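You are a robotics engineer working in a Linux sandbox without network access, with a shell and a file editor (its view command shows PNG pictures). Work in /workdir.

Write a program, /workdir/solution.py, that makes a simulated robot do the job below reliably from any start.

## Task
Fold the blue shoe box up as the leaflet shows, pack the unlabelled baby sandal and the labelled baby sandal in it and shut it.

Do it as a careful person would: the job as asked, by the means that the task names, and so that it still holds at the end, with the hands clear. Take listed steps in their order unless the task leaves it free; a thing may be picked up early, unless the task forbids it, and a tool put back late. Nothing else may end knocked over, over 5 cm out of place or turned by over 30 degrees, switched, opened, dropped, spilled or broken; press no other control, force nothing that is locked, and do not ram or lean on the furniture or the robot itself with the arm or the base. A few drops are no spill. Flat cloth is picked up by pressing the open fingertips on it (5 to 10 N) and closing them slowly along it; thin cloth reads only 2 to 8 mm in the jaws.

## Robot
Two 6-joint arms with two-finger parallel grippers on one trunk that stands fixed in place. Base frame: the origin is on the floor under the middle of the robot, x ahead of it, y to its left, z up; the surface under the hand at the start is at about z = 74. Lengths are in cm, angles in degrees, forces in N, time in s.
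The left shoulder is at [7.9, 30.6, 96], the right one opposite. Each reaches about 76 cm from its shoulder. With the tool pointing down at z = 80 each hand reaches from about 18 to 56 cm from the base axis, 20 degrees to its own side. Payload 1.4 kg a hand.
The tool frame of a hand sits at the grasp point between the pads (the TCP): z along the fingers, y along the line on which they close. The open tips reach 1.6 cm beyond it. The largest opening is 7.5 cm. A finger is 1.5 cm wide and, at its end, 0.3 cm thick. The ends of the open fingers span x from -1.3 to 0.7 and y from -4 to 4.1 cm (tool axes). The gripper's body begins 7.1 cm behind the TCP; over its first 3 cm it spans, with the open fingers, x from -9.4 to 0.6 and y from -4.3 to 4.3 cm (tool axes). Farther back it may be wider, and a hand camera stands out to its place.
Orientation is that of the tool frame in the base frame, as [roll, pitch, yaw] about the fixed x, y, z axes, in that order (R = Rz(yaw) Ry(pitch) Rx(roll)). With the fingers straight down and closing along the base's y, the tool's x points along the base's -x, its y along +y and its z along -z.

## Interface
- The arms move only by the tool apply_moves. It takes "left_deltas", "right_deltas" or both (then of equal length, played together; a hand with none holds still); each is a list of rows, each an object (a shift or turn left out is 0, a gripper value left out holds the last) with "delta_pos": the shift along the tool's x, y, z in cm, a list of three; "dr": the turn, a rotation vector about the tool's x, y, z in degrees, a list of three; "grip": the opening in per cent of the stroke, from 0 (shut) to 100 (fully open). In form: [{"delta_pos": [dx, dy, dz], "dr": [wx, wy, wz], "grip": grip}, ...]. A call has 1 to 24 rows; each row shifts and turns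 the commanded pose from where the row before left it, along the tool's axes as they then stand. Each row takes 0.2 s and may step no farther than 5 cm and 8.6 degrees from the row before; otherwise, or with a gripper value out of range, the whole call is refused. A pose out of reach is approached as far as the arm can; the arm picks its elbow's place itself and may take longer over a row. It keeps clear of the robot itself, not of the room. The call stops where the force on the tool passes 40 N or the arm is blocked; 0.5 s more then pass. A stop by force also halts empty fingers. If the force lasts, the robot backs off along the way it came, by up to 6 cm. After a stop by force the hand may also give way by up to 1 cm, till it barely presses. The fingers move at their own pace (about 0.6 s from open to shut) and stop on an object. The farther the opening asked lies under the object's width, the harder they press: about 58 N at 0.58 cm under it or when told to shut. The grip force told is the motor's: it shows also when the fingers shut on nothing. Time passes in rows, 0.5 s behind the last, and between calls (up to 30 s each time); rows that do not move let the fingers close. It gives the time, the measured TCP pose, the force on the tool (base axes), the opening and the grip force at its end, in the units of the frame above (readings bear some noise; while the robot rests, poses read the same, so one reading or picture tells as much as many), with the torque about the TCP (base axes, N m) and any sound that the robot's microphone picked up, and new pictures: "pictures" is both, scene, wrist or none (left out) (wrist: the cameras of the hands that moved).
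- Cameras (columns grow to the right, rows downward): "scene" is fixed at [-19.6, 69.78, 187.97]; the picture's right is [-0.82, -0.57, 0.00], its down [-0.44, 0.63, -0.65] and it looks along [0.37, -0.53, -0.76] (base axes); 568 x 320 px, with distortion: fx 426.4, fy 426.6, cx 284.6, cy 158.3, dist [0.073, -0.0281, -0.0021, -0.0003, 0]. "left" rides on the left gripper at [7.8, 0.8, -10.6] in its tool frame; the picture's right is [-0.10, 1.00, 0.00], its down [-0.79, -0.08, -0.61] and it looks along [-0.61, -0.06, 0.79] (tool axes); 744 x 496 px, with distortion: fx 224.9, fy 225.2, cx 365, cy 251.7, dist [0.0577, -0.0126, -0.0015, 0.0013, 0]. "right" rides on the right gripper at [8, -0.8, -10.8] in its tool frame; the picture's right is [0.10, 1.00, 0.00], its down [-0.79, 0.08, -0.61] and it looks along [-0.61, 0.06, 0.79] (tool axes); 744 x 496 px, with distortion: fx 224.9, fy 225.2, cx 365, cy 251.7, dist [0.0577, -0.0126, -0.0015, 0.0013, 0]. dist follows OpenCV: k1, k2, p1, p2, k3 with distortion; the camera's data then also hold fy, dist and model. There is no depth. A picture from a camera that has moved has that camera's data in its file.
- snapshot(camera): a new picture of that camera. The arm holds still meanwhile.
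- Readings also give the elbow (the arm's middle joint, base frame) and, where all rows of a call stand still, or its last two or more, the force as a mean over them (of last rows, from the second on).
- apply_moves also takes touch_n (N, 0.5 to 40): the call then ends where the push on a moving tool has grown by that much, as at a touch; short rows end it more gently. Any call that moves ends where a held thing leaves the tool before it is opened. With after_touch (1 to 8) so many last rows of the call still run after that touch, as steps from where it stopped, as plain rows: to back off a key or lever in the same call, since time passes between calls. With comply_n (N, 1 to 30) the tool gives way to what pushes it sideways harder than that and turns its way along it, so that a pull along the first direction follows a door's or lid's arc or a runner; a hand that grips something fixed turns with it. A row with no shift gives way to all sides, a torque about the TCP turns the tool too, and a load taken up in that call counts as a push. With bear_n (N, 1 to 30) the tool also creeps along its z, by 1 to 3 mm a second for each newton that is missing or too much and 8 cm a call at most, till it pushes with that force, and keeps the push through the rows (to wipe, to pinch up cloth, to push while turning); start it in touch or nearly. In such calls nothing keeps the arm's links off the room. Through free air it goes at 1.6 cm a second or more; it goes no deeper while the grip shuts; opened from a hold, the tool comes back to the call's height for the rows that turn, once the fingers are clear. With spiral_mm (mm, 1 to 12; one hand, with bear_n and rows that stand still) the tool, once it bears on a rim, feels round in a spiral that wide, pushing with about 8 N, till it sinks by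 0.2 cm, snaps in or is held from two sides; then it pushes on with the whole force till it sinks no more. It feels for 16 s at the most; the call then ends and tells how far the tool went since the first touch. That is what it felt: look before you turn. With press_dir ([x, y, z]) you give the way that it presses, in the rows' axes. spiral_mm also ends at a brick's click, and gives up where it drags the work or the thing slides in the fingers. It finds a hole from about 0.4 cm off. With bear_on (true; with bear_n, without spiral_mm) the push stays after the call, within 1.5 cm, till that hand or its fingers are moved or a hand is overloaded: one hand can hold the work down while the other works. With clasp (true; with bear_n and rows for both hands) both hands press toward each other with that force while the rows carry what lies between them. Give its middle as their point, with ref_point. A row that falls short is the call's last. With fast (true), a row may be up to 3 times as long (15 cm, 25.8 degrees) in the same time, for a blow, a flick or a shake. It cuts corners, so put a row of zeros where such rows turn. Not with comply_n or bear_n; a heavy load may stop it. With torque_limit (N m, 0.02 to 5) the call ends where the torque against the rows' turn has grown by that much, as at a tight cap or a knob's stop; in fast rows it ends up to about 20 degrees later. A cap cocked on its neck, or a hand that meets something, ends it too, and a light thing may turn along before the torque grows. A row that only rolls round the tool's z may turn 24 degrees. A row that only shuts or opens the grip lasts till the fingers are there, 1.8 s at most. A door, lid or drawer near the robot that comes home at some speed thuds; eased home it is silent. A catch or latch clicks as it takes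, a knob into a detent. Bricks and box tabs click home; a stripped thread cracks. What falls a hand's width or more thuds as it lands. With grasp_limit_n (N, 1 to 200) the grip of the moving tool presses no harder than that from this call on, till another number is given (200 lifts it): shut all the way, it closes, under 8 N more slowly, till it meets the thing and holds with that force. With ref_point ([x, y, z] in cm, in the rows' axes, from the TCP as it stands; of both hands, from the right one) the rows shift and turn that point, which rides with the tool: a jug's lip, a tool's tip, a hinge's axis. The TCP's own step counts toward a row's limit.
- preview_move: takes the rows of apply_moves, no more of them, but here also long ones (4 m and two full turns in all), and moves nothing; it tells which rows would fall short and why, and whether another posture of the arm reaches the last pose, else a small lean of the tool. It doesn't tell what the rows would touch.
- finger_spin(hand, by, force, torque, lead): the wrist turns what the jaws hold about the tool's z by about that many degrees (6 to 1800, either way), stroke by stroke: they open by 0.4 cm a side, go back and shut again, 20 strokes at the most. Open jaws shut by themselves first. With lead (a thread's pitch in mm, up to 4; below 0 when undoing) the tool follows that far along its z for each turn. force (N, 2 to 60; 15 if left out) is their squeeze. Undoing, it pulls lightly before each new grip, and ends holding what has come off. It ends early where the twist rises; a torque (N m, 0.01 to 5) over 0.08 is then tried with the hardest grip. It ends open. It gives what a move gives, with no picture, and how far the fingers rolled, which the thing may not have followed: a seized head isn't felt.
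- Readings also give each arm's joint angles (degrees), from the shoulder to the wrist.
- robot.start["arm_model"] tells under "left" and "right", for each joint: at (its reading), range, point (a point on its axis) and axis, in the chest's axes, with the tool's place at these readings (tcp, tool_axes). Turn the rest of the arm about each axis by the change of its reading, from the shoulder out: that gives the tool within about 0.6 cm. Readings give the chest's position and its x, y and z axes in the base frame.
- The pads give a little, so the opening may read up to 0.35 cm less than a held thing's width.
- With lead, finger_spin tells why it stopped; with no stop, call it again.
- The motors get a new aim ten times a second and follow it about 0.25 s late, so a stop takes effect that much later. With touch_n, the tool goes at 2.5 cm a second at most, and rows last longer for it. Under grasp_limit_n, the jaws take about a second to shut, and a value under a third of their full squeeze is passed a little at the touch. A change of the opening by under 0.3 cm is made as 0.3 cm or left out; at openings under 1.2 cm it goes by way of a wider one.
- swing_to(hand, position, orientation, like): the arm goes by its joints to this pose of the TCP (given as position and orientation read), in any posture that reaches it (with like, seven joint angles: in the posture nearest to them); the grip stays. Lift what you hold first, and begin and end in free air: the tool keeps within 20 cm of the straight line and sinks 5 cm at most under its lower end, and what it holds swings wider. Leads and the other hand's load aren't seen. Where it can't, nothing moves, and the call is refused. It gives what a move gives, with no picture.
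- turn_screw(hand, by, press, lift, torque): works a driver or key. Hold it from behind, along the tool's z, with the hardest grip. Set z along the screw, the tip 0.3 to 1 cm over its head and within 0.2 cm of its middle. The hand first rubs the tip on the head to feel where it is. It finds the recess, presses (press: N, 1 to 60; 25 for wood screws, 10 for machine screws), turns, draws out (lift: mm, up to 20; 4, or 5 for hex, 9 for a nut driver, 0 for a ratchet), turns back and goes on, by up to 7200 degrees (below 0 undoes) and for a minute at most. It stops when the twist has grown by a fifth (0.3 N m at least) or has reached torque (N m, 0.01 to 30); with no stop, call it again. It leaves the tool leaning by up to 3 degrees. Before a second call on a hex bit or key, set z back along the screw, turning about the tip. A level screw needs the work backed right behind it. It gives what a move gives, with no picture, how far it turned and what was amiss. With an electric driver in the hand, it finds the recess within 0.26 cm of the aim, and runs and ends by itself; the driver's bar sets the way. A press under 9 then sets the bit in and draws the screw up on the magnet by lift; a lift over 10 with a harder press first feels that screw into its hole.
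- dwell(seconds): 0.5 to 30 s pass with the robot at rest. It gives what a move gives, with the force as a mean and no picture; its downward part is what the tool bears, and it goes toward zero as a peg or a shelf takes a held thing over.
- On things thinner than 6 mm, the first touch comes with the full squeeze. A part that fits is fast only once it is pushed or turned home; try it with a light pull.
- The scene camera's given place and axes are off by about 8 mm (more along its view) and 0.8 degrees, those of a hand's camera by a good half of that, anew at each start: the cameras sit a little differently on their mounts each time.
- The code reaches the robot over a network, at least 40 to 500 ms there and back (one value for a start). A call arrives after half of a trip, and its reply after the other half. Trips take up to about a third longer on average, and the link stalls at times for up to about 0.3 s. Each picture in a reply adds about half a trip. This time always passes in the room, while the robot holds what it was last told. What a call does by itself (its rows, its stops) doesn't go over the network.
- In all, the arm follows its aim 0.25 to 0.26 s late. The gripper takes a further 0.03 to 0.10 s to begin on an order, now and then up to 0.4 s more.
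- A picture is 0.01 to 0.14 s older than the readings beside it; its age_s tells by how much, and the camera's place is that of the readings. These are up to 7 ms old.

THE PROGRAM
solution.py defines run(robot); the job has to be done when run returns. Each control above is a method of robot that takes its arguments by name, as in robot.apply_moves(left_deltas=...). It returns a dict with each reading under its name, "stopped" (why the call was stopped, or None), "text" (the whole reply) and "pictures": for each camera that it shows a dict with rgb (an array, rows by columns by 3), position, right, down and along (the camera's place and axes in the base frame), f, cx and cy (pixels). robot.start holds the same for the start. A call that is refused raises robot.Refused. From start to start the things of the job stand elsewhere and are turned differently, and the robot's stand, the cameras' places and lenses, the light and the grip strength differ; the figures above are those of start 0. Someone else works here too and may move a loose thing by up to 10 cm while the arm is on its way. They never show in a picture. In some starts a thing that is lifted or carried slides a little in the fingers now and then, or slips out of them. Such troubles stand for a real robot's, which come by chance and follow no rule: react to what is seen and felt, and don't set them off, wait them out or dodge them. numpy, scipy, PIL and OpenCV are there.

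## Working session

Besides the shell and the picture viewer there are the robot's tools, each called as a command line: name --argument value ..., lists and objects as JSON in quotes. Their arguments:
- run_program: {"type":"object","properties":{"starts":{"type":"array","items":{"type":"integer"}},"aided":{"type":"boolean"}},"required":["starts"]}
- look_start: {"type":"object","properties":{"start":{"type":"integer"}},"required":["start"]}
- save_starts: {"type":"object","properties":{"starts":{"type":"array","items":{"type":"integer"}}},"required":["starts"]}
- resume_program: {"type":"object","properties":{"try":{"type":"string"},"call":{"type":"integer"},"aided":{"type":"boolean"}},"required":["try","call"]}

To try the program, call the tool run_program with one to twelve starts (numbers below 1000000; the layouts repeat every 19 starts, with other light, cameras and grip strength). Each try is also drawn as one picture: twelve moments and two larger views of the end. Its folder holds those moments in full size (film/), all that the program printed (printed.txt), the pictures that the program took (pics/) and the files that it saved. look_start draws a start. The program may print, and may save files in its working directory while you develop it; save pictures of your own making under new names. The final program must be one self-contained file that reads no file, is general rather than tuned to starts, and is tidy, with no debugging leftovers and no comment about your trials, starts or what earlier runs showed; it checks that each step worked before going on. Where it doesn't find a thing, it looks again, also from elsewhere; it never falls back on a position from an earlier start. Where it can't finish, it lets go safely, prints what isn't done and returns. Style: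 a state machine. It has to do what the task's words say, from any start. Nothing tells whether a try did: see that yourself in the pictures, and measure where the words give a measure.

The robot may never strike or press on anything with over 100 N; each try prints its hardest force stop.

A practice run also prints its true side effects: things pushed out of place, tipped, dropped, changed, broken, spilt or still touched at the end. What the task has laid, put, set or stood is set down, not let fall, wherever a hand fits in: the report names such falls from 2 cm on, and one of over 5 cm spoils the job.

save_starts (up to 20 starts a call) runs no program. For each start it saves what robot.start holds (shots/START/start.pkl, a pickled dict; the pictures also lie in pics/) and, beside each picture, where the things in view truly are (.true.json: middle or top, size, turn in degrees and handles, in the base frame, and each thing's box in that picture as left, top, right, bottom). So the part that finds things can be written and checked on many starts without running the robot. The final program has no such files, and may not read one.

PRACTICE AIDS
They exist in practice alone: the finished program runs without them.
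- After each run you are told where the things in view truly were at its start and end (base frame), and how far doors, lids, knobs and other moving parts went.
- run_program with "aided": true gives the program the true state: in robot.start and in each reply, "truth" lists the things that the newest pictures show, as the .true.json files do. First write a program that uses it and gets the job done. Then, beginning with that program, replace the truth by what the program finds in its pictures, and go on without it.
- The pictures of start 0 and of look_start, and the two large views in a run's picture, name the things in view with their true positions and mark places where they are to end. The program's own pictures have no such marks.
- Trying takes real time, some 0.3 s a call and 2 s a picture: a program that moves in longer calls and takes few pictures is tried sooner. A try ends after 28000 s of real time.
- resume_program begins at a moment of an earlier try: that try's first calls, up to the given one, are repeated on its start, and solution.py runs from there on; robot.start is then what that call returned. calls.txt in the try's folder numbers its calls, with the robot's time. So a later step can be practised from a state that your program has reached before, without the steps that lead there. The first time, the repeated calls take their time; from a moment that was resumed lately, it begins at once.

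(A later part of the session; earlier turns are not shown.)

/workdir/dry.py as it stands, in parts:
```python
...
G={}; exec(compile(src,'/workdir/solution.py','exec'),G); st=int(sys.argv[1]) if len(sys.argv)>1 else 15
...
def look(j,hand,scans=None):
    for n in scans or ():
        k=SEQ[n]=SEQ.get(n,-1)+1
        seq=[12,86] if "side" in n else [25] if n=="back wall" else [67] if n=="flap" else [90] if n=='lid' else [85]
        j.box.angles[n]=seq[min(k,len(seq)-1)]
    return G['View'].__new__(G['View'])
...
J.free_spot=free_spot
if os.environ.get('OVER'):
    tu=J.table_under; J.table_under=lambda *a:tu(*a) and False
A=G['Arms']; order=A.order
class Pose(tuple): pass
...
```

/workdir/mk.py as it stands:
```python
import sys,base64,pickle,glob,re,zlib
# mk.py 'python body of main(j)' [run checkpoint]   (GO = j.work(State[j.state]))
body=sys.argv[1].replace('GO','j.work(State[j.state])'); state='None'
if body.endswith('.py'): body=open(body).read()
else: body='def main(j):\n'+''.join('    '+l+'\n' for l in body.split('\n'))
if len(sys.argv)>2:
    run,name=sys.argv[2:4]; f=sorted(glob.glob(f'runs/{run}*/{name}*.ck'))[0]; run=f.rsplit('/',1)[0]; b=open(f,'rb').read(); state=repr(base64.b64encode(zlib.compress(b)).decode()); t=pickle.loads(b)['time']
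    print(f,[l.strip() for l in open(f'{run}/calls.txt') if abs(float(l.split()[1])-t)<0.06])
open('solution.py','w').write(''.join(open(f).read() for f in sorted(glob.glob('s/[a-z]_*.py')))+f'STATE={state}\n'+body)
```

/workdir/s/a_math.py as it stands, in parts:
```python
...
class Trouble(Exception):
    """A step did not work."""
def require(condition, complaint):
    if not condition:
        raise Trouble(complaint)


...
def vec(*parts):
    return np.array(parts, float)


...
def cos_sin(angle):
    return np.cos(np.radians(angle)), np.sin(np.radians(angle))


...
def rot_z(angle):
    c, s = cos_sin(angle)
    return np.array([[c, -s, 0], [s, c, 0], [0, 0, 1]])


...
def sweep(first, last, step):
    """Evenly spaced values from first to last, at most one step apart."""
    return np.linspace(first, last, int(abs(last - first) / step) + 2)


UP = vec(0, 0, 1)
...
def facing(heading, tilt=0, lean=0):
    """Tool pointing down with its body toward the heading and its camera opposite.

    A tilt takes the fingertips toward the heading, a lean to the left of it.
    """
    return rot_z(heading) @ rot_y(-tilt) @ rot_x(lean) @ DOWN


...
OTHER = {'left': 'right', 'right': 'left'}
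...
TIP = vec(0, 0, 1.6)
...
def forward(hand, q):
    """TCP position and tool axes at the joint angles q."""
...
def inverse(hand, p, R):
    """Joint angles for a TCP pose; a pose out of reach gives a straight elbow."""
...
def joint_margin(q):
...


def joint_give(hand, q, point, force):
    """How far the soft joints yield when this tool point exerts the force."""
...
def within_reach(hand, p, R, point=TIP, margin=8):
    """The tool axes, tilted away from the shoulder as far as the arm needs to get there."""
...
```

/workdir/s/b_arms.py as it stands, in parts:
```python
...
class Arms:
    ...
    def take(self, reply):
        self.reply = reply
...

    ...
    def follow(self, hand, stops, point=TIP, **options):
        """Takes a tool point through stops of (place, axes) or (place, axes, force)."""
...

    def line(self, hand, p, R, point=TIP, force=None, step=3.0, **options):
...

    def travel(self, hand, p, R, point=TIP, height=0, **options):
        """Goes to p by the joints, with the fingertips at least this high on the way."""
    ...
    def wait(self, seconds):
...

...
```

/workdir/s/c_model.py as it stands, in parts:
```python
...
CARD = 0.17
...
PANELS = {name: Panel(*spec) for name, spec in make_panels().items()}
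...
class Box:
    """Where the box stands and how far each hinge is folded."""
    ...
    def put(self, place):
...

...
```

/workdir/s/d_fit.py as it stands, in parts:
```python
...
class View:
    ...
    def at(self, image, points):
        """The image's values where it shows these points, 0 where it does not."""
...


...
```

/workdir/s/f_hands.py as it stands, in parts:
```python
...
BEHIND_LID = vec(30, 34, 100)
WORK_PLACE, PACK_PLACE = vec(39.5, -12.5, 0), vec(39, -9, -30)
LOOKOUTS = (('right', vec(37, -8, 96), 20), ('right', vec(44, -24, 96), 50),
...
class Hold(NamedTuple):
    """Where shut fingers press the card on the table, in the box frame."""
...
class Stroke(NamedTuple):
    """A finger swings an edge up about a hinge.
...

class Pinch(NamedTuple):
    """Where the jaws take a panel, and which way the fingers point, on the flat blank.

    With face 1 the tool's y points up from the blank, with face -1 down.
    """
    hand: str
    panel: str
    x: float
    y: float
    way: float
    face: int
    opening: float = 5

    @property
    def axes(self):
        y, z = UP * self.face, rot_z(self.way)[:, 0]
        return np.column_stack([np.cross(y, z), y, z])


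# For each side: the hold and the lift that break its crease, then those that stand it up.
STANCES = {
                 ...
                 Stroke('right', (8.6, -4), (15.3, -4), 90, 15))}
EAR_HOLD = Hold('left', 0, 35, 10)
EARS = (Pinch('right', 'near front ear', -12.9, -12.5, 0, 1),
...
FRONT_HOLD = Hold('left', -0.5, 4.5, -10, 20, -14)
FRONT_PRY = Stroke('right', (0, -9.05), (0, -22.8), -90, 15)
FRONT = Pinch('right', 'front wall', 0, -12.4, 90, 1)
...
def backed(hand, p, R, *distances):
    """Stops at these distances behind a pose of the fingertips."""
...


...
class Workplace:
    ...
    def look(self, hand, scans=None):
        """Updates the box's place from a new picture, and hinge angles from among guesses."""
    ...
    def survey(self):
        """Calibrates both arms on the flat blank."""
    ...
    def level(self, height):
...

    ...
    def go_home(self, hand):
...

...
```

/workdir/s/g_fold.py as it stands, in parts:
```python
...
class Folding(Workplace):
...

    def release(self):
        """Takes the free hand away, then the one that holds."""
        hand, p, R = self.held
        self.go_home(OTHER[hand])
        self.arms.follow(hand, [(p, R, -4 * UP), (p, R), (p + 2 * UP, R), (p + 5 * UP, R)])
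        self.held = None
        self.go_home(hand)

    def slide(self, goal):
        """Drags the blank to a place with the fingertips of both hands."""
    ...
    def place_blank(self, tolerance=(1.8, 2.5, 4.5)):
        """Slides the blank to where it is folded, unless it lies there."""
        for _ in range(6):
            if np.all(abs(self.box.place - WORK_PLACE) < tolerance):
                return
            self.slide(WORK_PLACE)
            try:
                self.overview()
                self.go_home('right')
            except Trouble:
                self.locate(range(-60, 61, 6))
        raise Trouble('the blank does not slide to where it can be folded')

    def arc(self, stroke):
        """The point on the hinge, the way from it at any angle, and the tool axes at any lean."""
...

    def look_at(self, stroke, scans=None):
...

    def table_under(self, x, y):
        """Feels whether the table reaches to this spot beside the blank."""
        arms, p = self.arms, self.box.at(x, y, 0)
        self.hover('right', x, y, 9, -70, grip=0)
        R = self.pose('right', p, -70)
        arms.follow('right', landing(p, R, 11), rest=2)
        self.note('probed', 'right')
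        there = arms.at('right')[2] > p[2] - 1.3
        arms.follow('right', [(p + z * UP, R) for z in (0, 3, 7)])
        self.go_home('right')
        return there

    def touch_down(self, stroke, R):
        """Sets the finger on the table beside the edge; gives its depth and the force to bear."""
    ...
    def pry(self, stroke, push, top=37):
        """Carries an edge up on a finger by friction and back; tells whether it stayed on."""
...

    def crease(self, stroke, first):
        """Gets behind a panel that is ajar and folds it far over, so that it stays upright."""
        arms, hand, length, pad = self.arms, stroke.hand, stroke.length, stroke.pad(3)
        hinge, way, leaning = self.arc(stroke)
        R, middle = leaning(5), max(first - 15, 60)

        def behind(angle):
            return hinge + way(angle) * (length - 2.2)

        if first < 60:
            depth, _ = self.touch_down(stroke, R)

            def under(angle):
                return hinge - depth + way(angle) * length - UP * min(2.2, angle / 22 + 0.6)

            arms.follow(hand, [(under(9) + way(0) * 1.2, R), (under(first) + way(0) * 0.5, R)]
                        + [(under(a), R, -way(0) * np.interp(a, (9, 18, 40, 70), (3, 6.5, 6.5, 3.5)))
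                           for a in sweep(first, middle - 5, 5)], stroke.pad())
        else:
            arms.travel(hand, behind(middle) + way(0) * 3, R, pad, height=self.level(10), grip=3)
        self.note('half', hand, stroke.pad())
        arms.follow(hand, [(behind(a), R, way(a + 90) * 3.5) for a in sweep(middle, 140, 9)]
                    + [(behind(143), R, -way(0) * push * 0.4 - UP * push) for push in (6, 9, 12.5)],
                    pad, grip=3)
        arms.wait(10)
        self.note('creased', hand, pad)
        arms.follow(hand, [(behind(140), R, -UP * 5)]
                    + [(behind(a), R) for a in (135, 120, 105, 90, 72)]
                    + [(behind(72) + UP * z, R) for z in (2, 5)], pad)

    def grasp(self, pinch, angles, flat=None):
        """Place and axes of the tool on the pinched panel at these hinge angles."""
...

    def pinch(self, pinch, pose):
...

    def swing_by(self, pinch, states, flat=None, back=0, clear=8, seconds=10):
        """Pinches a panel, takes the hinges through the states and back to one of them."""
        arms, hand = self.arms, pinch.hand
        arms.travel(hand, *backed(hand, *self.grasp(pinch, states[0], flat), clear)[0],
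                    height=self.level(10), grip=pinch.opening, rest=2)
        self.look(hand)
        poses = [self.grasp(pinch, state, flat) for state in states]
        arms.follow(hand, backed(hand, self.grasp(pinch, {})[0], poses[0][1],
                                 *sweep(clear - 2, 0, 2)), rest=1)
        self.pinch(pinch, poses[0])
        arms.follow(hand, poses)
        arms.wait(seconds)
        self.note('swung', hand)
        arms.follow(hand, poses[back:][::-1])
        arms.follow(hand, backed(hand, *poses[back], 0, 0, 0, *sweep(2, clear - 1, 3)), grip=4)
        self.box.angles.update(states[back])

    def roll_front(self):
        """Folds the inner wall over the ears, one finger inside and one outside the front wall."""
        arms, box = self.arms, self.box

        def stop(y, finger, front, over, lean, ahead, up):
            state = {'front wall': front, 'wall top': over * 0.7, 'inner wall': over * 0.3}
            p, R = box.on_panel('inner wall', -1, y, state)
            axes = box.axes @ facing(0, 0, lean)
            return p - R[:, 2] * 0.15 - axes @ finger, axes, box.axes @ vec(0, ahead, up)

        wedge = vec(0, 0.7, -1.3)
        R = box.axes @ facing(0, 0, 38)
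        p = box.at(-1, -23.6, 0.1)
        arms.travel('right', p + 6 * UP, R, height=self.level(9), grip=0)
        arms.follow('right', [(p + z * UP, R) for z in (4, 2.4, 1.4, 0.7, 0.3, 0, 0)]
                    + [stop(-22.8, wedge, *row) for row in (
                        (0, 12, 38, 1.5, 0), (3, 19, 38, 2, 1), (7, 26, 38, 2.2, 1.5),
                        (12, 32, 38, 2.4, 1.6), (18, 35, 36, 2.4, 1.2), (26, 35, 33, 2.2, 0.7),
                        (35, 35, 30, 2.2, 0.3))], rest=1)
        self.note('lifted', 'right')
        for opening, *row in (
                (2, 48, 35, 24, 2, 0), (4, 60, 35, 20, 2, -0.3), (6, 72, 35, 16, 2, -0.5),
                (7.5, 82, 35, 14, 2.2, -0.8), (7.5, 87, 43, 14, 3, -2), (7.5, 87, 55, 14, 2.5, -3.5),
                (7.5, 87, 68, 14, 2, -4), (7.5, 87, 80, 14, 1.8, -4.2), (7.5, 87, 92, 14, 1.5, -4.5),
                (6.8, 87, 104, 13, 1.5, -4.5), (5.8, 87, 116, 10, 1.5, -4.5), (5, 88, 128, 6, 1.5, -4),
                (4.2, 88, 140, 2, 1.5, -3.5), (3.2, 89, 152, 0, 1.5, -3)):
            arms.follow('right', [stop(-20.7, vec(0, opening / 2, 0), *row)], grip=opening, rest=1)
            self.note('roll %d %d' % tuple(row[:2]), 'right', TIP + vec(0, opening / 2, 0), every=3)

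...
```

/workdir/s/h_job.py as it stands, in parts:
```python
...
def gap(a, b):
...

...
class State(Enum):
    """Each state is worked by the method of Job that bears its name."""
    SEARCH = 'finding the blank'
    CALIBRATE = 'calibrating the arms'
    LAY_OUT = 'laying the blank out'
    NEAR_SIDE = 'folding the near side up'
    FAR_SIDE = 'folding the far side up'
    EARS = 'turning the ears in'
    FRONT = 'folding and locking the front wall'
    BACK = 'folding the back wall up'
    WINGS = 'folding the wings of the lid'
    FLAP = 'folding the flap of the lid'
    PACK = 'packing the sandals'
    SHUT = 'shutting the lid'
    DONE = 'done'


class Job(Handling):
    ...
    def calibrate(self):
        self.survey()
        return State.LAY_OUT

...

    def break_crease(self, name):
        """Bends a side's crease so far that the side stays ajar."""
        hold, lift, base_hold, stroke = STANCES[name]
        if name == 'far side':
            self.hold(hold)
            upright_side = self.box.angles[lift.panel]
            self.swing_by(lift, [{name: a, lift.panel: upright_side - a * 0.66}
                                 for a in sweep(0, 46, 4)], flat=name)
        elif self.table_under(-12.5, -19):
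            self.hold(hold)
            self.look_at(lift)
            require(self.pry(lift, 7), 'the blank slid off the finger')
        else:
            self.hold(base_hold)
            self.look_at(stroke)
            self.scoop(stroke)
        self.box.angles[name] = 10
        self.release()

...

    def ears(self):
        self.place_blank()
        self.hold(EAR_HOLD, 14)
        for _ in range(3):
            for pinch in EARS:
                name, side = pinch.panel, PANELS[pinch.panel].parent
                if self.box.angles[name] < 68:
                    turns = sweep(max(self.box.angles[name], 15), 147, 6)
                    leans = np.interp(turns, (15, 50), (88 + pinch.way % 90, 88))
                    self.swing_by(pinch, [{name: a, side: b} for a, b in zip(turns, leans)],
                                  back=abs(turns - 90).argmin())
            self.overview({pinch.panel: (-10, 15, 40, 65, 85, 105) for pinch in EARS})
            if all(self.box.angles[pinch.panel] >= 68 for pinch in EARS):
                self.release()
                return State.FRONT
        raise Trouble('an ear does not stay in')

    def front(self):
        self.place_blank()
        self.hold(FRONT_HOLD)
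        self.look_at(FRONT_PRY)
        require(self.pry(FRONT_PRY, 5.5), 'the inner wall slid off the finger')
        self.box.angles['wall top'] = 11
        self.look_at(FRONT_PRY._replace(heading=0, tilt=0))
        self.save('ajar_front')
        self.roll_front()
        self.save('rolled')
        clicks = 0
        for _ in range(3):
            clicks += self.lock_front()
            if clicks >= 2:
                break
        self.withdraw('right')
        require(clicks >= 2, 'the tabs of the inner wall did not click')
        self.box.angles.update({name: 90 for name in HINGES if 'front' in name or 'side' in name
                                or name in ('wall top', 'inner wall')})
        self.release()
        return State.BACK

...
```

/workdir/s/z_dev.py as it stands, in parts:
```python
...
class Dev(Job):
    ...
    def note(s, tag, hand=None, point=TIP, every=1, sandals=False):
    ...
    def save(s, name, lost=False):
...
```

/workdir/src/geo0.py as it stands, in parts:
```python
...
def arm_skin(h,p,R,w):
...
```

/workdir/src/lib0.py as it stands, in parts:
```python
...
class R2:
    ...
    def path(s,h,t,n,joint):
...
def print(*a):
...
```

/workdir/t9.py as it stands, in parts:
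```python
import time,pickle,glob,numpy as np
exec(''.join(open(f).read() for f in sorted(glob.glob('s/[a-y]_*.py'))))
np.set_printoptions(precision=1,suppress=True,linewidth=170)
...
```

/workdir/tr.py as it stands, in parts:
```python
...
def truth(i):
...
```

```bash
cd /workdir && grep -n "def pry" -A32 s_058/*.py | cut -d- -f3- ; grep -n "def touch_down" -A14 s_058/*.py | cut -d- -f3-; grep -n "Hold(\|Stroke(" s_058/*.py; grep -n "self.pry" -B6 -A3 s_058/*.py | cut -d- -f3-; grep -lE "pried|pry" runs/*/log.txt
```

```text
s_058/f_job.py:246:    def pry(self, stroke, push, top=37):
        """Carries an edge up on a finger by friction and back; tells whether it stayed on."""
        arms, hand, pad, length = self.arms, stroke.hand, stroke.pad(), stroke.length
        hinge, way, leaning = self.arc(stroke)
        depth, bear = self.touch_down(stroke, leaning(0))

        def stop(angle, force, gap=0, bear=0):
            return (hinge - depth + way(angle) * (length + gap), leaning(-angle / 5),
                    bear - way(angle) * force)

        arms.follow(hand, [stop(0, force, gap, bear) for gap, force in
                           ((1, 0), (0.4, 1.5), (0, 3), (0, 4.5), (0, 4.5), (0, push))], pad, rest=1)
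        self.note('pushed %.2f' % depth[2], hand, pad)
        for angles in ((0, 1, 2, 4, 6, 9), sweep(12, top, 3)):
            arms.follow(hand, [stop(a, push) for a in angles], pad)
            self.note('pried', hand, pad)
            carried = np.linalg.norm(arms.at(hand, pad) + depth - hinge) > length - 2.5
            if not carried:
                arms.follow(hand, [stop(angles[-1], 0)], pad)
                break
        else:
            arms.wait(2)
            arms.follow(hand, [stop(a, push * (0.5 + a / top / 2)) for a in sweep(top - 3, 4, 4)]
                        + [stop(3, 1.5), stop(3, 0, 1.5)], pad)
        arms.line(hand, arms.at(hand) + 8 * UP, leaning(0))
        return carried

    def grasp(self, pinch, angles, flat=None):
        """Place and axes of the tool on the pinched panel at these hinge angles."""
        p, R = self.box.on_panel(pinch.panel, pinch.x, pinch.y, angles, flat)
        return p, R @ pinch.axes

    def backed(self, hand, p, R, *distances):
s_058/f_job.py:236:    def touch_down(self, stroke, R):
        """Sets the finger on the table beside the edge; gives its depth and the force to bear."""
        arms, hand, pad = self.arms, stroke.hand, stroke.pad()
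        hinge, way, _ = self.arc(stroke)
        start = hinge + way(0) * (stroke.length + 1)
        arms.travel(hand, start + 6 * UP, R, pad, grip=7.5 * abs(stroke.side))
        arms.follow(hand, landing(start, R, 6), pad, rest=2)
        sunk = (start - arms.at(hand, pad))[2]
        return UP * min(sunk, 0.9), UP * (-3.5 if sunk < 0.9 else 0)

    def pry(self, stroke, push, top=37):
        """Carries an edge up on a finger by friction and back; tells whether it stayed on."""
        arms, hand, pad, length = self.arms, stroke.hand, stroke.pad(), stroke.length
        hinge, way, leaning = self.arc(stroke)
        depth, bear = self.touch_down(stroke, leaning(0))
s_058/f_job.py:10:class Hold(NamedTuple):
s_058/f_job.py:20:class Stroke(NamedTuple):
s_058/f_job.py:74:    'near side': (Hold('left', -10.8, 1, -100, 18, 10),
s_058/f_job.py:75:                  Stroke('right', (-8.6, -4), (15.3, -4), 0, 19, 18),
s_058/f_job.py:76:                  Hold('left', 4, 4, -15, 8, -20),
s_058/f_job.py:77:                  Stroke('right', (-8.6, -4), (-15.3, -4), 90, 15)),
s_058/f_job.py:78:    'far side': (Hold('right', 10.8, -4, -60, 0, 5),
s_058/f_job.py:80:                 Hold('left', -3, 7, 30, 0, -20),
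s_058/f_job.py:81:                 Stroke('right', (8.6, -4), (15.3, -4), 90, 15))}
s_058/f_job.py:380:        self.hold(Hold('left', 0, 35, 10), 12)
            if isinstance(lift, Pinch):
                self.swing_by(lift, [{name: a, lift.panel: 85 - a * 0.66} for a in sweep(0, 44, 4)],
                              flat=name)
                carried = True
            else:
                self.look_at(lift, [])
s_058/f_job.py:311:                carried = self.pry(lift, 6.5 + attempt % 2)
            self.release()
            self.note('broken')
            if carried:
runs/022_start15/log.txt
runs/024_start15/log.txt
runs/028_start15/log.txt
runs/030_start15/log.txt
runs/033_start15/log.txt
runs/035_start15/log.txt
runs/036_start15/log.txt
runs/042_start15/log.txt
runs/045_start15/log.txt
runs/046_start15/log.txt
runs/059_start15/log.txt
runs/059_start2/log.txt
runs/059_start3/log.txt
```

```bash
cd /workdir && for r in 028 030 033 035 036 042 045 046; do echo == $r; grep -E "pushed|pried|held|pry" runs/$r*/log.txt | head -8 | cut -c1-170; done; python3 - <<'E'
import pickle,glob,json
for i in (3,8,18,2,1,0):
    import sys; sys.path.insert(0,'/workdir'); from tr import truth
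    T=truth(i); print(i,[ (n,t['centre'],t['size']) for n,t in T.items() if 'leaflet' in n or 'shirt' in n][:2])
E
```

```text
== 028
## pushed 77.4 tip (-14.8 -6.2 -0.0) lag (2.6 1.1 0.4) w 0.0 (40.0 -12.4 2.0 0.0) 
## pried 80.5 tip (-11.4 -5.8 4.6) lag (0.1 0.1 0.2) w 0.0 (40.0 -12.4 2.0 0.0) 
## pushed 89.5 tip (-14.7 -6.2 0.1) lag (2.7 1.1 0.3) w 0.0 (40.1 -12.4 2.0 0.0) 
## pried 92.5 tip (-11.5 -5.8 4.6) lag (0.3 0.1 0.2) w 0.0 (40.1 -12.4 2.0 0.0) 
## pushed 110.4 tip (-14.8 -6.2 0.0) lag (2.7 1.0 0.4) w 0.0 (40.2 -12.4 2.0 0.0) 
## pried 113.4 tip (-11.4 -5.8 4.7) lag (0.2 0.1 0.1) w 0.0 (40.3 -12.4 3.0 0.0) 
## pushed 131.2 tip (-14.7 -6.1 0.0) lag (2.7 1.0 0.3) w 0.0 (40.3 -12.4 3.0 0.0) 
## pried 134.2 tip (-11.3 -5.6 4.7) lag (0.1 -0.1 0.1) w 0.0 (40.4 -12.4 3.0 0.0) 
== 030
## pushed 0.03 68.1 tip (-14.9 -3.8 0.1) lag (5.3 2.0 0.4) w 7.5 (38.0 -12.5 2.0 0.0) 
## pried 70.7 tip (-9.5 -1.9 3.8) lag (0.3 -0.3 0.2) w 7.44 (38.1 -12.5 3.0 0.0) 
## pushed 0.02 79.6 tip (-14.7 -4.2 0.1) lag (6.0 2.6 0.7) w 7.5 (38.4 -12.7 4.0 0.0) 
## pried 82.1 tip (-8.8 -1.9 3.8) lag (0.4 -0.1 0.4) w 7.44 (38.5 -12.7 4.0 0.0) 
## pushed 0.06 91.3 tip (-14.6 -4.1 0.1) lag (7.0 2.7 1.0) w 7.5 (38.8 -12.8 6.0 0.0) 
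## pried 93.8 tip (-7.8 -1.8 4.1) lag (0.2 -0.1 0.2) w 7.44 (39.2 -13.1 8.0 0.0) 
## pushed 0.08 102.8 tip (-14.8 -4.0 0.1) lag (5.9 1.9 0.6) w 7.5 (39.4 -13.2 9.0 0.0) 
## pried 105.4 tip (-8.8 -2.3 4.0) lag (0.3 -0.2 0.2) w 7.44 (39.5 -13.2 10.0 0.0) 
== 033
## pushed 0.16 68.1 tip (15.0 -3.2 0.1) lag (-6.7 -0.8 -2.4) w 7.48 (37.9 -12.4 1.0 0.0) 
## pried 70.1 tip (14.8 -3.2 3.2) lag (-5.7 -0.6 -1.2) w 7.5 (37.8 -12.4 1.0 7.0) NS=7 BW=2 FS=4
## pried 72.8 tip (10.7 -3.2 13.5) lag (-5.4 -0.7 -2.0) w 7.5 (36.6 -12.5 1.0 32.0) L=4 NW=4 NS=32 BW=10 FS=10
## pushed -0.05 99.1 tip (-15.1 5.6 0.2) lag (3.9 -0.5 -0.3) w 7.5 (37.9 -12.4 1.0 0.0) NS=10
## pried 101.1 tip (-14.1 5.5 3.7) lag (3.4 -1.1 0.6) w 7.5 (37.9 -12.4 1.0 3.0) NS=29 FS=4
## pried 102.5 tip (-13.4 5.5 5.9) lag (0.0 0.0 0.0) w 7.5 (38.0 -12.4 1.0 9.0) NS=31 BW=3 FS=9
== 035
## pushed 0.13 75.5 tip (14.9 -3.3 0.1) lag (-6.9 -0.7 -2.5) w 7.48 (37.9 -12.4 1.0 0.0) 
## pried 77.5 tip (14.7 -3.3 3.2) lag (-5.9 -0.5 -1.3) w 7.5 (37.8 -12.4 1.0 7.0) NS=7 BW=2 FS=4
## pried 80.3 tip (5.8 -4.0 11.3) lag (-0.7 0.1 0.1) w 7.44 (37.9 -12.4 1.0 2.0) 
== 036
## pushed 0.10 86.9 tip (14.9 -3.2 0.1) lag (-6.7 -0.7 -2.5) w 7.48 (39.9 -12.4 1.0 0.0) 
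## pried 88.9 tip (14.8 -3.3 3.1) lag (-5.7 -0.4 -1.1) w 7.5 (39.9 -12.4 1.0 6.0) NS=6 BW=2 FS=4
## pried 91.7 tip (5.6 -4.0 11.2) lag (-0.3 0.2 0.2) w 7.44 (39.9 -12.4 1.0 1.0) 
## pushed 0.10 124.6 tip (15.0 -3.2 0.1) lag (-7.7 -0.8 -2.6) w 7.5 (39.9 -12.4 1.0 0.0) 
## pried 126.6 tip (14.8 -3.2 3.3) lag (-6.7 -0.6 -1.4) w 7.5 (39.8 -12.4 1.0 7.0) NS=7 BW=2
## pried 129.4 tip (4.6 -4.1 10.9) lag (-0.1 0.2 0.2) w 7.44 (39.9 -12.4 1.0 1.0) 
## pushed 0.11 162.1 tip (15.0 -3.2 0.1) lag (-8.7 -1.0 -2.7) w 7.5 (39.9 -12.4 1.0 0.0) 
## pried 164.1 tip (14.8 -3.3 3.1) lag (-7.6 -0.7 -1.4) w 7.5 (39.8 -12.4 1.0 7.0) NS=7 BW=2
== 042
## pushed 0.10 467.9 tip (-0.1 -22.8 0.1) lag (-1.0 2.8 -0.5) w 0.0 (38.2 -12.7 -1.0 0.0) NFE=80 FWi=12 FFE=77 NS=72 NBE=79 FBE=80 FS=78
## pried 469.8 tip (-0.2 -22.5 2.0) lag (-0.4 2.6 -0.0) w 0.0 (38.2 -12.7 -1.0 0.0) IW=6 NFE=80 WT=6 FWi=12 FW=3 FFE=77 NS=72 NBE=79 FBE=80 FS=78
## pried 472.6 tip (-0.2 -19.2 7.6) lag (-0.3 1.4 0.1) w 0.0 (38.2 -12.7 -1.0 0.0) IW=15 NFE=80 WT=34 FWi=12 FW=13 FFE=77 NS=72 NBE=79 FBE=80 FS=78
## pried True 479.8 (38.2 -12.6 -1.0 0.0) NFE=80 WT=11 FWi=12 FFE=77 NS=72 NBE=79 FBE=80 FS=78
== 045
## pushed -0.03 85.6 tip (15.1 -3.8 0.2) lag (-5.4 -0.5 -2.7) w 0.0 (39.9 -12.4 1.0 0.0) 
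## pried 87.6 tip (14.8 -3.9 3.4) lag (-4.2 -0.0 -1.1) w 0.0 (39.9 -12.4 1.0 6.0) NS=6 BW=2 FS=4
## pried 90.3 tip (6.5 -4.1 12.0) lag (-0.0 -0.1 0.3) w 0.0 (39.9 -12.4 1.0 0.0) 
## pushed -0.03 120.6 tip (15.1 -3.7 0.2) lag (-6.3 -0.6 -2.8) w 0.0 (39.9 -12.4 1.0 0.0) 
## pried 122.6 tip (14.8 -3.8 3.5) lag (-5.1 -0.1 -1.5) w 0.0 (39.9 -12.4 1.0 7.0) NS=7 BW=2 FS=4
## pried 125.3 tip (10.4 -3.7 14.0) lag (-4.8 -0.6 -2.1) w 0.0 (38.5 -12.4 1.0 33.0) NW=4 NS=33 BW=11 FS=10
## pushed 0.09 402.4 tip (-0.2 -22.8 0.1) lag (-0.9 2.8 -0.5) w 0.0 (37.8 -12.6 -2.0 0.0) NFE=78 FFE=76 NS=86 NBE=79 FBE=81 FS=83
## pried 404.4 tip (-0.3 -22.6 2.0) lag (-0.2 2.6 0.1) w 0.0 (37.8 -12.6 -2.0 0.0) IW=6 NFE=78 WT=6 FW=3 FFE=76 NS=86 NBE=79 FBE=81 FS=83
== 046
## pushed 0.11 436.4 tip (-0.2 -22.9 0.1) lag (-0.9 2.9 -0.5) w 0.0 (38.0 -12.7 -2.0 0.0) NFE=86 FFE=82 NS=87 NBE=87 FBE=88 FS=86
## pried 438.4 tip (-0.2 -22.6 1.9) lag (-0.3 2.7 0.1) w 0.0 (38.0 -12.7 -2.0 0.0) IW=5 NFE=86 WT=6 FW=3 FFE=82 NS=87 NBE=87 FBE=88 FS=86
## pried 441.1 tip (-0.3 -19.2 7.6) lag (-0.1 1.4 0.1) w 0.0 (38.0 -12.6 -2.0 0.0) IW=15 NFE=86 WT=35 FW=12 FFE=82 NS=87 NBE=87 FBE=88 FS=86
## pried True 448.3 (38.0 -12.6 -2.0 0.0) NFE=86 WT=11 FFE=82 NS=87 NBE=87 FBE=88 FS=86
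3 [('folded child t-shirt', [50.1, 60.8, 79.1], [18.9, 22.9, 2.1])]
8 [('folded child t-shirt', [50.1, 50.8, 79.1], [18.9, 22.9, 2.1])]
18 [('folded child t-shirt', [50.1, 60.8, 79.1], [18.9, 22.9, 2.1])]
2 [('folded child t-shirt', [45.1, 55.8, 79.1], [18.9, 22.9, 2.1])]
1 [('folded child t-shirt', [40.1, 60.8, 79.1], [18.9, 22.9, 2.1])]
0 [('folded child t-shirt', [35.1, 55.8, 79.1], [18.9, 22.9, 2.1])]
```

View /workdir/runs/059_start3/film.png

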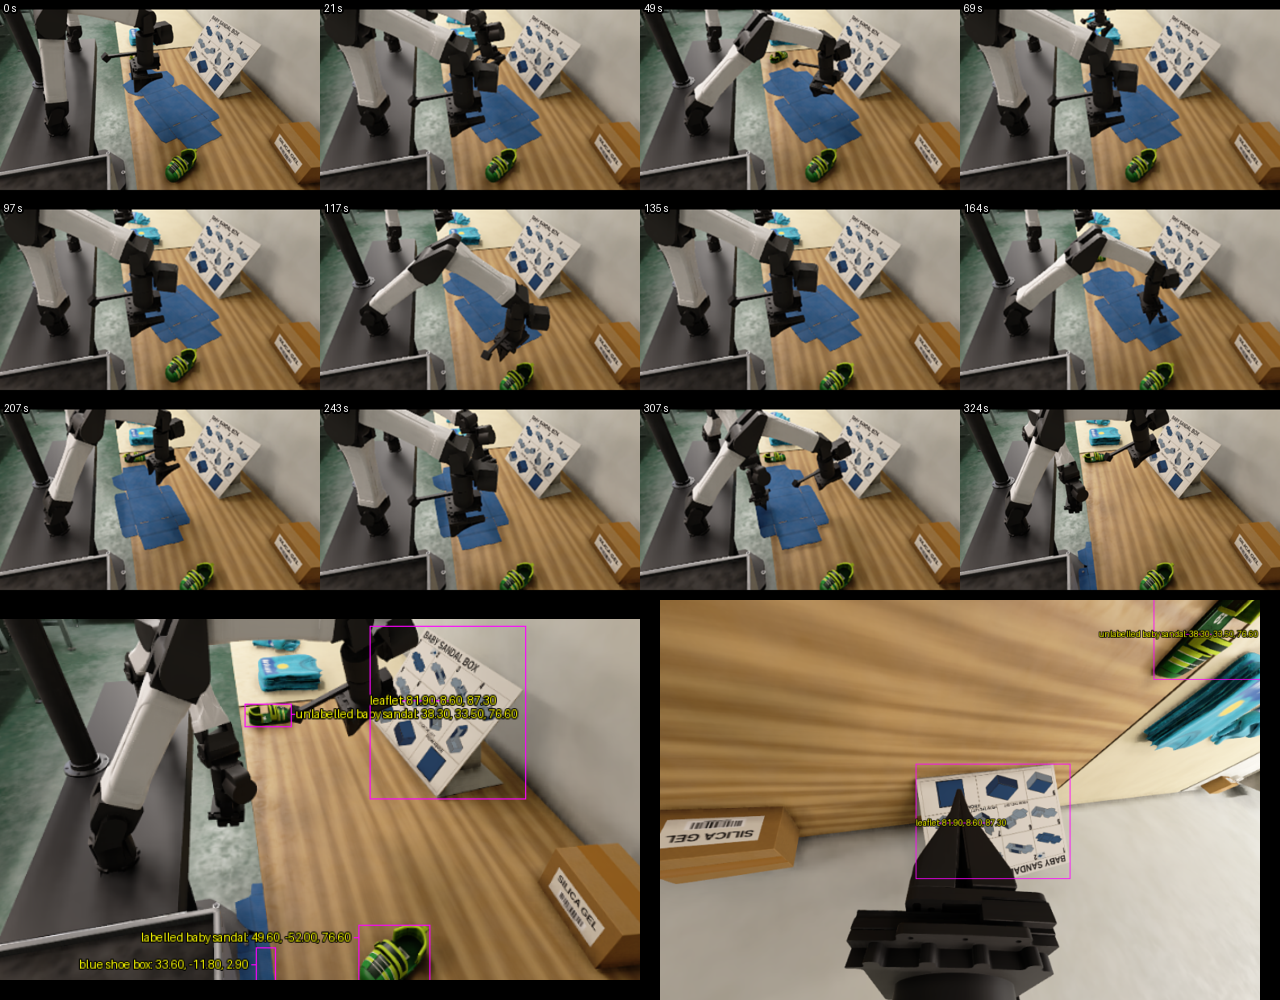

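```bash
cd /workdir && python3 - <<'E'
s=open('s/f_hands.py').read()
a=s.index('class Stroke(NamedTuple):'); b=s.index('class Pinch(NamedTuple):')
s=s[:a]+'''class Stroke(NamedTuple):
    """The pad of one open finger swings an edge up about a hinge."""
    hand: str
    hinge: tuple
    edge: tuple
    heading: float
    tilt: float = 0

    @property
    def length(self):
        return np.linalg.norm(vec(*self.edge) - self.hinge)

    @property
    def out(self):
        return vec(*(vec(*self.edge) - self.hinge), 0) / self.length

    @property
    def side(self):
        return round(self.out @ rot_z(self.heading)[:, 1])

    def pad(self, opening=7.5):
        return TIP + vec(0.6, self.side * opening / 2, 0)

    def axes(self, back):
        """Tool axes in the box frame, with the top leaning this far back from the hinge."""
        return facing(self.heading, self.tilt, -self.side * back)


'''+s[b:]
a=s.index('# For each side: the hold'); b=s.index('EAR_HOLD =')
s=s[:a]+'''FAR_HOLD = Hold('right', 10.8, 0, -60, 0, 5)
NEAR_PRY = Stroke('left', (8.6, 1), (-15.3, 1), -90, 12)
NEAR_HOLD = Hold('left', -10.8, 3, -100, 18, 10)
FAR_SIDE = Pinch('right', 'far side', 12.6, -4, 160, 1)
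RAISING = {'far side': (Hold('left', -3, 7, 30, 0, -20),
                        Stroke('right', (8.6, -4), (15.3, -4), 90, 15)),
           'near side': (Hold('left', 3, 4, -15, 8, -20),
                         Stroke('right', (-8.6, -4), (-15.3, -4), 90, 15))}
'''+s[b:]
s=s.replace("FRONT_PRY = Stroke('right', (0, -9.05), (0, -22.8), -90, 15)","FRONT_PRY = Stroke('right', (-1, -9.05), (-1, -22.8), 0, 8)")
s=s.replace("WORK_PLACE, PACK_PLACE = vec(39.5, -12.5, 0), vec(39, -9, -30)","WORK_PLACE, INLAND_PLACE, PACK_PLACE = vec(39.5, -12.5, 0), vec(43.5, -12.5, 0), vec(39, -9, -30)")
open('s/f_hands.py','w').write(s)

s=open('s/g_fold.py').read()
a=s.index('    def table_under('); b=s.index('    def touch_down(')
s=s[:a]+s[b:]
a=s.index('    def pry('); b=s.index('    def crease(')
s=s[:a]+'''    def pry(self, stroke, top=37):
        """Carries an edge up on a finger by friction and back, which leaves a crease ajar."""
        arms, hand, pad, length = self.arms, stroke.hand, stroke.pad(), stroke.length
        hinge, way, leaning = self.arc(stroke)
        depth, bear = self.touch_down(stroke, leaning(8))

        def stop(angle, force, gap=0, bear=0):
            return (hinge - depth + way(angle) * (length + gap),
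                    leaning(np.interp(angle, (0, 6, 37), (8, 18, -5))), bear - way(angle) * force)

        arms.follow(hand, [stop(0, force, gap, bear) for gap, force in
                           ((1, 0), (0.4, 1.5), (0, 3), (0, 4.5), (0, 5.5))], pad, rest=2)
        self.note('pushed %.2f' % depth[2], hand, pad)
        for angles in ((0, 1, 2, 4, 6, 9, 12), sweep(15, top, 3)):
            arms.follow(hand, [stop(a, np.interp(a, (12, top), (5.5, 4))) for a in angles], pad)
            self.note('pried', hand, pad)
            carried = np.linalg.norm(arms.at(hand, pad) + depth - hinge) > length - 2.5
            if not carried:
                break
        else:
            arms.wait(2)
            arms.follow(hand, [stop(a, 2 + 2 * a / top) for a in sweep(top - 3, 4, 4)], pad)
            angles = [3]
        arms.follow(hand, [stop(angles[-1], 1), stop(angles[-1], 0, 2), stop(angles[-1], 0, 3)], pad)
        arms.line(hand, arms.at(hand) + 7 * UP, leaning(8))

'''+s[b:]
s=s.replace("grip=7.5 * abs(stroke.side)","grip=7.5")
a=s.index('    def swing_by('); b=s.index('    def roll_front(')
s=s[:a]+'''    def take(self, pinch, state, clear=8):
        """Looks at a panel from this far off and pinches it, in the tool axes of a state."""
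        arms, hand = self.arms, pinch.hand
        arms.travel(hand, *backed(hand, *self.grasp(pinch, state), clear)[0],
                    height=self.level(10), grip=pinch.opening, rest=2)
        self.look(hand)
        pose = self.grasp(pinch, state)
        arms.follow(hand, backed(hand, self.grasp(pinch, {})[0], pose[1], *sweep(clear - 2, 0, 2)),
                    rest=1)
        self.pinch(pinch, pose)

    def bend(self, pinch, states, back=0, seconds=10, flat=None):
        """Takes the hinges through the states by a pinched panel, and back to one of them."""
        poses = [self.grasp(pinch, state, flat) for state in states]
        self.arms.follow(pinch.hand, poses)
        self.arms.wait(seconds)
        self.note('bent', pinch.hand)
        self.arms.follow(pinch.hand, poses[back:][::-1])
        self.box.angles.update(states[back])

    def drag(self, pinch, goal):
        """Slides the blank to a place by a pinched panel."""
        start, stops = self.box.place, []
        for part in sweep(0, 1, 0.15):
            self.box.put(start + (goal - start) * part)
            stops.append(self.grasp(pinch, {}))
        self.arms.follow(pinch.hand, stops, rest=2)

    def leave(self, pinch, clear=8):
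        stops = backed(pinch.hand, *self.grasp(pinch, {}), 0, 0, 0, *sweep(2, clear - 1, 3))
        self.arms.follow(pinch.hand, stops, grip=4)

    def swing_by(self, pinch, states, back, clear=8, seconds=10):
        self.take(pinch, states[0], clear)
        self.bend(pinch, states, back, seconds)
        self.leave(pinch, clear)

'''+s[b:]
s=s.replace('''    def release(self):
        """Takes the free hand away, then the one that holds."""
        hand, p, R = self.held
        self.go_home(OTHER[hand])
        self.arms''','''    def release(self):
        """Takes the free hand away, then the one that holds."""
        self.go_home(OTHER[self.held[0]])
        self.lift_hold()

    def lift_hold(self):
        hand, p, R = self.held
        self.arms''')
s=s.replace("            self.slide(WORK_PLACE)\n","            self.slide(WORK_PLACE + 0.2 * (WORK_PLACE - self.box.place))\n")
open('s/g_fold.py','w').write(s)

s=open('s/h_job.py').read()
s=s.replace("""    NEAR_SIDE = 'folding the near side up'
    FAR_SIDE = 'folding the far side up'
""","""    FAR_SIDE = 'folding the far side up'
    NEAR_SIDE = 'folding the near side up'
""")
s=s.replace("        self.survey()\n        return State.NEAR_SIDE","        self.survey()\n        return State.FAR_SIDE")
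a=s.index('    def break_crease('); b=s.index('    def ears(')
s=s[:a]+'''    def loosen_far_side(self):
        """Holds the far side down and pries the rest of the blank up."""
        self.hold(FAR_HOLD)
        self.look_at(NEAR_PRY)
        self.pry(NEAR_PRY)
        self.release()

    def loosen_near_side(self):
        """Holds the near side down, clear of the table's edge, and lifts the far side."""
        standing = self.box.angles['far side']
        self.take(FAR_SIDE, {})
        self.drag(FAR_SIDE, INLAND_PLACE)
        self.hold(NEAR_HOLD)
        self.box.put(INLAND_PLACE)
        self.bend(FAR_SIDE, [{'near side': a, 'far side': standing - a * 0.66}
                             for a in sweep(0, 46, 4)], flat='near side')
        self.lift_hold()
        self.drag(FAR_SIDE, WORK_PLACE)
        self.leave(FAR_SIDE)
        self.go_home('right')

    def fold_side(self, name, loosen):
        hold, stroke = RAISING[name]
        self.place_blank()
        if self.box.angles[name] < 4:
            loosen()
            self.box.angles[name] = 10
            self.save('ajar_' + name.split()[0])
        self.hold(hold)
        for _ in range(4):
            self.look_at(stroke, {name: range(0, 121, 15)})
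            angle = self.box.angles[name]
            if angle > 80:
                self.box.angles.update({ear: -8 for ear in PANELS if PANELS[ear].parent == name})
                self.release()
                return
            require(angle >= 4, 'the %s lies flat again' % name)
            self.crease(stroke, max(angle, 9))
        raise Trouble('the %s does not stay up' % name)

    def far_side(self):
        self.fold_side('far side', self.loosen_far_side)
        return State.NEAR_SIDE

    def near_side(self):
        self.fold_side('near side', self.loosen_near_side)
        return State.EARS

'''+s[b:]
s=s.replace("""        require(self.pry(FRONT_PRY, 5.5), 'the inner wall slid off the finger')
        self.box.angles['wall top'] = 11
        self.look_at(FRONT_PRY._replace(heading=0, tilt=0))
""","""        self.pry(FRONT_PRY)
        self.look_at(FRONT_PRY, {'wall top': (0, 10, 20)})
        require(self.box.angles['wall top'] > 5, 'the inner wall lies flat again')
""")
open('s/h_job.py','w').write(s)
s=open('dry.py').read()
s=s.replace("""else [90] if n=='lid'""","""else [11] if n=='wall top' else [90] if n=='lid'""")
s=s[:s.index("if os.environ.get('OVER')")]+s[s.index("A=G['Arms']"):]
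open('dry.py','w').write(s)
E
python3 mk.py 'j.until="BACK"; GO';  python3 dry.py 15 | cut -c1-150
```

```text
## TROUBLE FAR_SIDE: the left hand cannot reach its goal 168.2 (36.0 -11.9 2.0 0.0) 
   at require:23 < order:237 < noforce:46 < follow:279 < pry:1144
--
## TROUBLE FAR_SIDE: the left hand cannot reach its goal 205.4 (36.0 -11.9 2.0 0.0) 
   at require:23 < order:237 < noforce:46 < follow:279 < pry:1144
--
## TROUBLE FAR_SIDE: the left hand cannot reach its goal 242.6 (36.0 -11.9 2.0 0.0) 
   at require:23 < order:237 < noforce:46 < follow:279 < pry:1144
   set down labelled baby sandal [ 36.  -52.   75.8]
go_home:1017 < survey:1003 < lay_out:1555 | joint 2.1
look_at:1116 < loosen_far_side:1561 < fold_side:1583 | command 0.1 ('phi', 'elbow')
look_at:1116 < loosen_far_side:1561 < fold_side:1583 | hands 0.2 ('phi', 'elbow', 18)
touch_down:1125 < pry:1134 < loosen_far_side:1562 | command 0.7 ('phi', 'elbow')
touch_down:1125 < pry:1134 < loosen_far_side:1562 | hands 0.8 ('phi', 'elbow', 0)
touch_down:1126 < pry:1134 < loosen_far_side:1562 | command 2.2 ('phi', 'elbow')
pry:1144 < loosen_far_side:1562 < fold_side:1583 | command 0.8 ('phi', 'elbow')
folding the far side up: the left hand cannot reach its goal
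withdraw:1035 < let_go:1750 | command 0.7 ('phi', 'elbow')
withdraw:1035 < let_go:1750 | hands 1.1 ('phi', 'elbow', 4)
go_home:1017 < let_go:1752 | command 1.8 ('phi', 'elbow')
go_home:1017 < let_go:1752 | hands 1.1 ('phi', 'elbow', 0)
look_at:1116 < loosen_far_side:1561 < fold_side:1583 | command 0.1 ('phi', 'elbow')
look_at:1116 < loosen_far_side:1561 < fold_side:1583 | hands 0.2 ('phi', 'elbow', 18)
touch_down:1125 < pry:1134 < loosen_far_side:1562 | command 0.7 ('phi', 'elbow')
touch_down:1125 < pry:1134 < loosen_far_side:1562 | hands 0.8 ('phi', 'elbow', 0)
touch_down:1126 < pry:1134 < loosen_far_side:1562 | command 2.2 ('phi', 'elbow')
pry:1144 < loosen_far_side:1562 < fold_side:1583 | command 0.8 ('phi', 'elbow')
folding the far side up: the left hand cannot reach its goal
withdraw:1035 < let_go:1750 | command 0.7 ('phi', 'elbow')
withdraw:1035 < let_go:1750 | hands 1.1 ('phi', 'elbow', 4)
go_home:1017 < let_go:1752 | command 1.8 ('phi', 'elbow')
go_home:1017 < let_go:1752 | hands 1.1 ('phi', 'elbow', 0)
look_at:1116 < loosen_far_side:1561 < fold_side:1583 | command 0.1 ('phi', 'elbow')
look_at:1116 < loosen_far_side:1561 < fold_side:1583 | hands 0.2 ('phi', 'elbow', 18)
touch_down:1125 < pry:1134 < loosen_far_side:1562 | command 0.7 ('phi', 'elbow')
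touch_down:1125 < pry:1134 < loosen_far_side:1562 | hands 0.8 ('phi', 'elbow', 0)
touch_down:1126 < pry:1134 < loosen_far_side:1562 | command 2.2 ('phi', 'elbow')
pry:1144 < loosen_far_side:1562 < fold_side:1583 | command 0.8 ('phi', 'elbow')
folding the far side up: the left hand cannot reach its goal
dry ok 112 calls 243 s
```

```bash
cd /workdir && cat > t10.py <<'E'
import glob,numpy as np,itertools,dev as D
exec(''.join(open(f).read() for f in sorted(glob.glob('s/[a-y]_*.py'))))
def linkgap(a,b):
    cut=lambda S:(S[0][S[1]>=9],S[1][S[1]>=9])
    return min(D.gap(cut(a),b),D.gap(a,cut(b)))
def cmd(hand,p,R,point,force=None):
    q=inverse(hand,p-R@point,R)
    if force is not None: q=q+joint_give(hand,q,point,force)
    return q
box=Box(39.5,-12.5,0,74); res=[]
for Y,head,tilt,hh,hl,ht in itertools.product((4,7),(-90,-70),(0,10,20),(-60,0),(5,-12),(0,)):
    st=Stroke('left',(8.6,Y),(-15.3,Y),head,tilt); pad=st.pad(); hinge=box.at(8.6,Y,CARD); way=lambda a: vec(*cos_sin(a))@[st.out,UP]
    p=box.at(10.8,Y,CARD); R=within_reach('right',p,facing(hh,ht,hl)); qh=cmd('right',p,R,TIP,-22*UP); q0=cmd('right',p,R,TIP)
    SH=[D.arm_skin('right',*forward('right',q),0) for q in (qh,q0)]; g=(99,); m=99; body=99
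    for a,f,up in ((0,0,11),(0,5.5,0),(6,5.5,0),(20,5,0),(37,4,0)):
        R=st.axes(np.interp(a,(0,6,37),(8,18,-5))); q=cmd('left',hinge+way(a)*(24+(f==0))+up*UP,R,pad,-way(a)*f); m=min(m,joint_margin(q))
        S=D.arm_skin('left',*forward('left',q),7.5); g=min(g,linkgap(S,SH[0])+(a,),linkgap(S,SH[1])+(a,)); X,I=S; body=min(body,X[(I<9)&(X[:,2]<84.5),0].min(initial=99))
    print(Y,head,tilt,hh,hl,'gap',g,'margin %.0f %.0f body %.1f'%(m,joint_margin(qh),body))
E
python3 t10.py | sed 's/np.float64//'
```

```text
4 -90 0 -60 5 gap ((0.0), 'cyl', 'elbow', 37) margin -12 38 body 21.9
4 -90 0 -60 -12 gap ((0.0), 'cyl', 'elbow', 37) margin -12 15 body 21.9
4 -90 0 0 5 gap ((0.0), 'link', 'elbow', 37) margin -12 15 body 21.9
4 -90 0 0 -12 gap ((0.0), 'link', 'elbow', 37) margin -12 19 body 21.9
4 -90 10 -60 5 gap ((0.1), 'link', 'fore', 37) margin 13 38 body 21.9
4 -90 10 -60 -12 gap ((0.0), 'bump', 'fore', 37) margin 13 15 body 21.9
4 -90 10 0 5 gap ((0.0), 'f1up', 'fore', 37) margin 13 15 body 21.9
4 -90 10 0 -12 gap ((0.0), 'phi', 'elbow', 20) margin 13 19 body 21.9
4 -90 20 -60 5 gap ((0.1), 'phi', 'elbow', 37) margin 31 38 body 22.0
4 -90 20 -60 -12 gap ((0.1), 'plate', 'elbow', 37) margin 31 15 body 22.0
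4 -90 20 0 5 gap ((0.1), 'phi', 'fore', 37) margin 31 15 body 22.0
4 -90 20 0 -12 gap ((0.0), 'cyl', 'fore', 37) margin 31 19 body 22.0
4 -70 0 -60 5 gap ((0.0), 'link', 'elbow', 0) margin -12 38 body 22.3
4 -70 0 -60 -12 gap ((0.1), 'link', 'elbow', 20) margin -12 15 body 22.3
4 -70 0 0 5 gap ((0.0), 'cyl', 'fore', 37) margin -12 15 body 22.3
4 -70 0 0 -12 gap ((0.0), 'bump', 'elbow', 37) margin -12 19 body 22.3
4 -70 10 -60 5 gap ((0.0), 'phi', 'fore', 37) margin 22 38 body 21.9
4 -70 10 -60 -12 gap ((0.0), 'phi', 'elbow', 0) margin 22 15 body 21.9
4 -70 10 0 5 gap ((0.0), 'phi', 'fore', 37) margin 22 15 body 21.9
4 -70 10 0 -12 gap ((0.0), 'phi', 'elbow', 20) margin 22 19 body 21.9
4 -70 20 -60 5 gap ((0.3), 'phi', 'fore', 37) margin 39 38 body 19.7
4 -70 20 -60 -12 gap ((0.1), 'f2up', 'elbow', 37) margin 39 15 body 19.7
4 -70 20 0 5 gap ((0.1), 'f1up', 'fore', 37) margin 39 15 body 19.7
4 -70 20 0 -12 gap ((0.0), 'link', 'elbow', 37) margin 39 19 body 19.7
7 -90 0 -60 5 gap ((0.1), 'link', 'elbow', 20) margin 1 35 body 21.8
7 -90 0 -60 -12 gap ((0.0), 'plate', 'fore', 37) margin 1 12 body 21.8
7 -90 0 0 5 gap ((0.1), 'cyl', 'elbow', 37) margin 1 12 body 21.8
7 -90 0 0 -12 gap ((0.0), 'phi', 'elbow', 0) margin 1 12 body 21.8
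7 -90 10 -60 5 gap ((0.1), 'link', 'elbow', 37) margin 20 35 body 21.8
7 -90 10 -60 -12 gap ((0.0), 'f1up', 'elbow', 37) margin 20 12 body 21.8
7 -90 10 0 5 gap ((0.0), 'bump', 'fore', 37) margin 20 12 body 21.8
7 -90 10 0 -12 gap ((0.0), 'cyl', 'elbow', 37) margin 20 12 body 21.8
7 -90 20 -60 5 gap ((0.1), 'f1up', 'fore', 37) margin 34 35 body 21.9
7 -90 20 -60 -12 gap ((0.1), 'phi', 'fore', 37) margin 34 12 body 21.9
7 -90 20 0 5 gap ((0.1), 'plate', 'fore', 37) margin 34 12 body 21.9
7 -90 20 0 -12 gap ((0.0), 'link', 'fore', 37) margin 34 12 body 21.9
7 -70 0 -60 5 gap ((0.1), 'f1up', 'fore', 37) margin 8 35 body 22.2
7 -70 0 -60 -12 gap ((0.0), 'plate', 'fore', 37) margin 8 12 body 22.2
7 -70 0 0 5 gap ((0.0), 'phi', 'elbow', 37) margin 8 12 body 22.2
7 -70 0 0 -12 gap ((0.0), 'cyl', 'fore', 37) margin 8 12 body 22.2
7 -70 10 -60 5 gap ((0.1), 'phi', 'elbow', 0) margin 26 35 body 21.8
7 -70 10 -60 -12 gap ((0.1), 'phi', 'elbow', 0) margin 26 12 body 21.8
7 -70 10 0 5 gap ((0.1), 'bump', 'elbow', 37) margin 26 12 body 21.8
7 -70 10 0 -12 gap ((0.0), 'phi', 'elbow', 37) margin 26 12 body 21.8
7 -70 20 -60 5 gap ((0.5), 'phi', 'fore', 37) margin 42 35 body 19.7
7 -70 20 -60 -12 gap ((0.6), 'f1up', 'fore', 37) margin 42 12 body 19.7
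7 -70 20 0 5 gap ((0.2), 'f1up', 'fore', 37) margin 42 12 body 19.7
7 -70 20 0 -12 gap ((0.0), 'phi', 'fore', 37) margin 42 12 body 19.7
```

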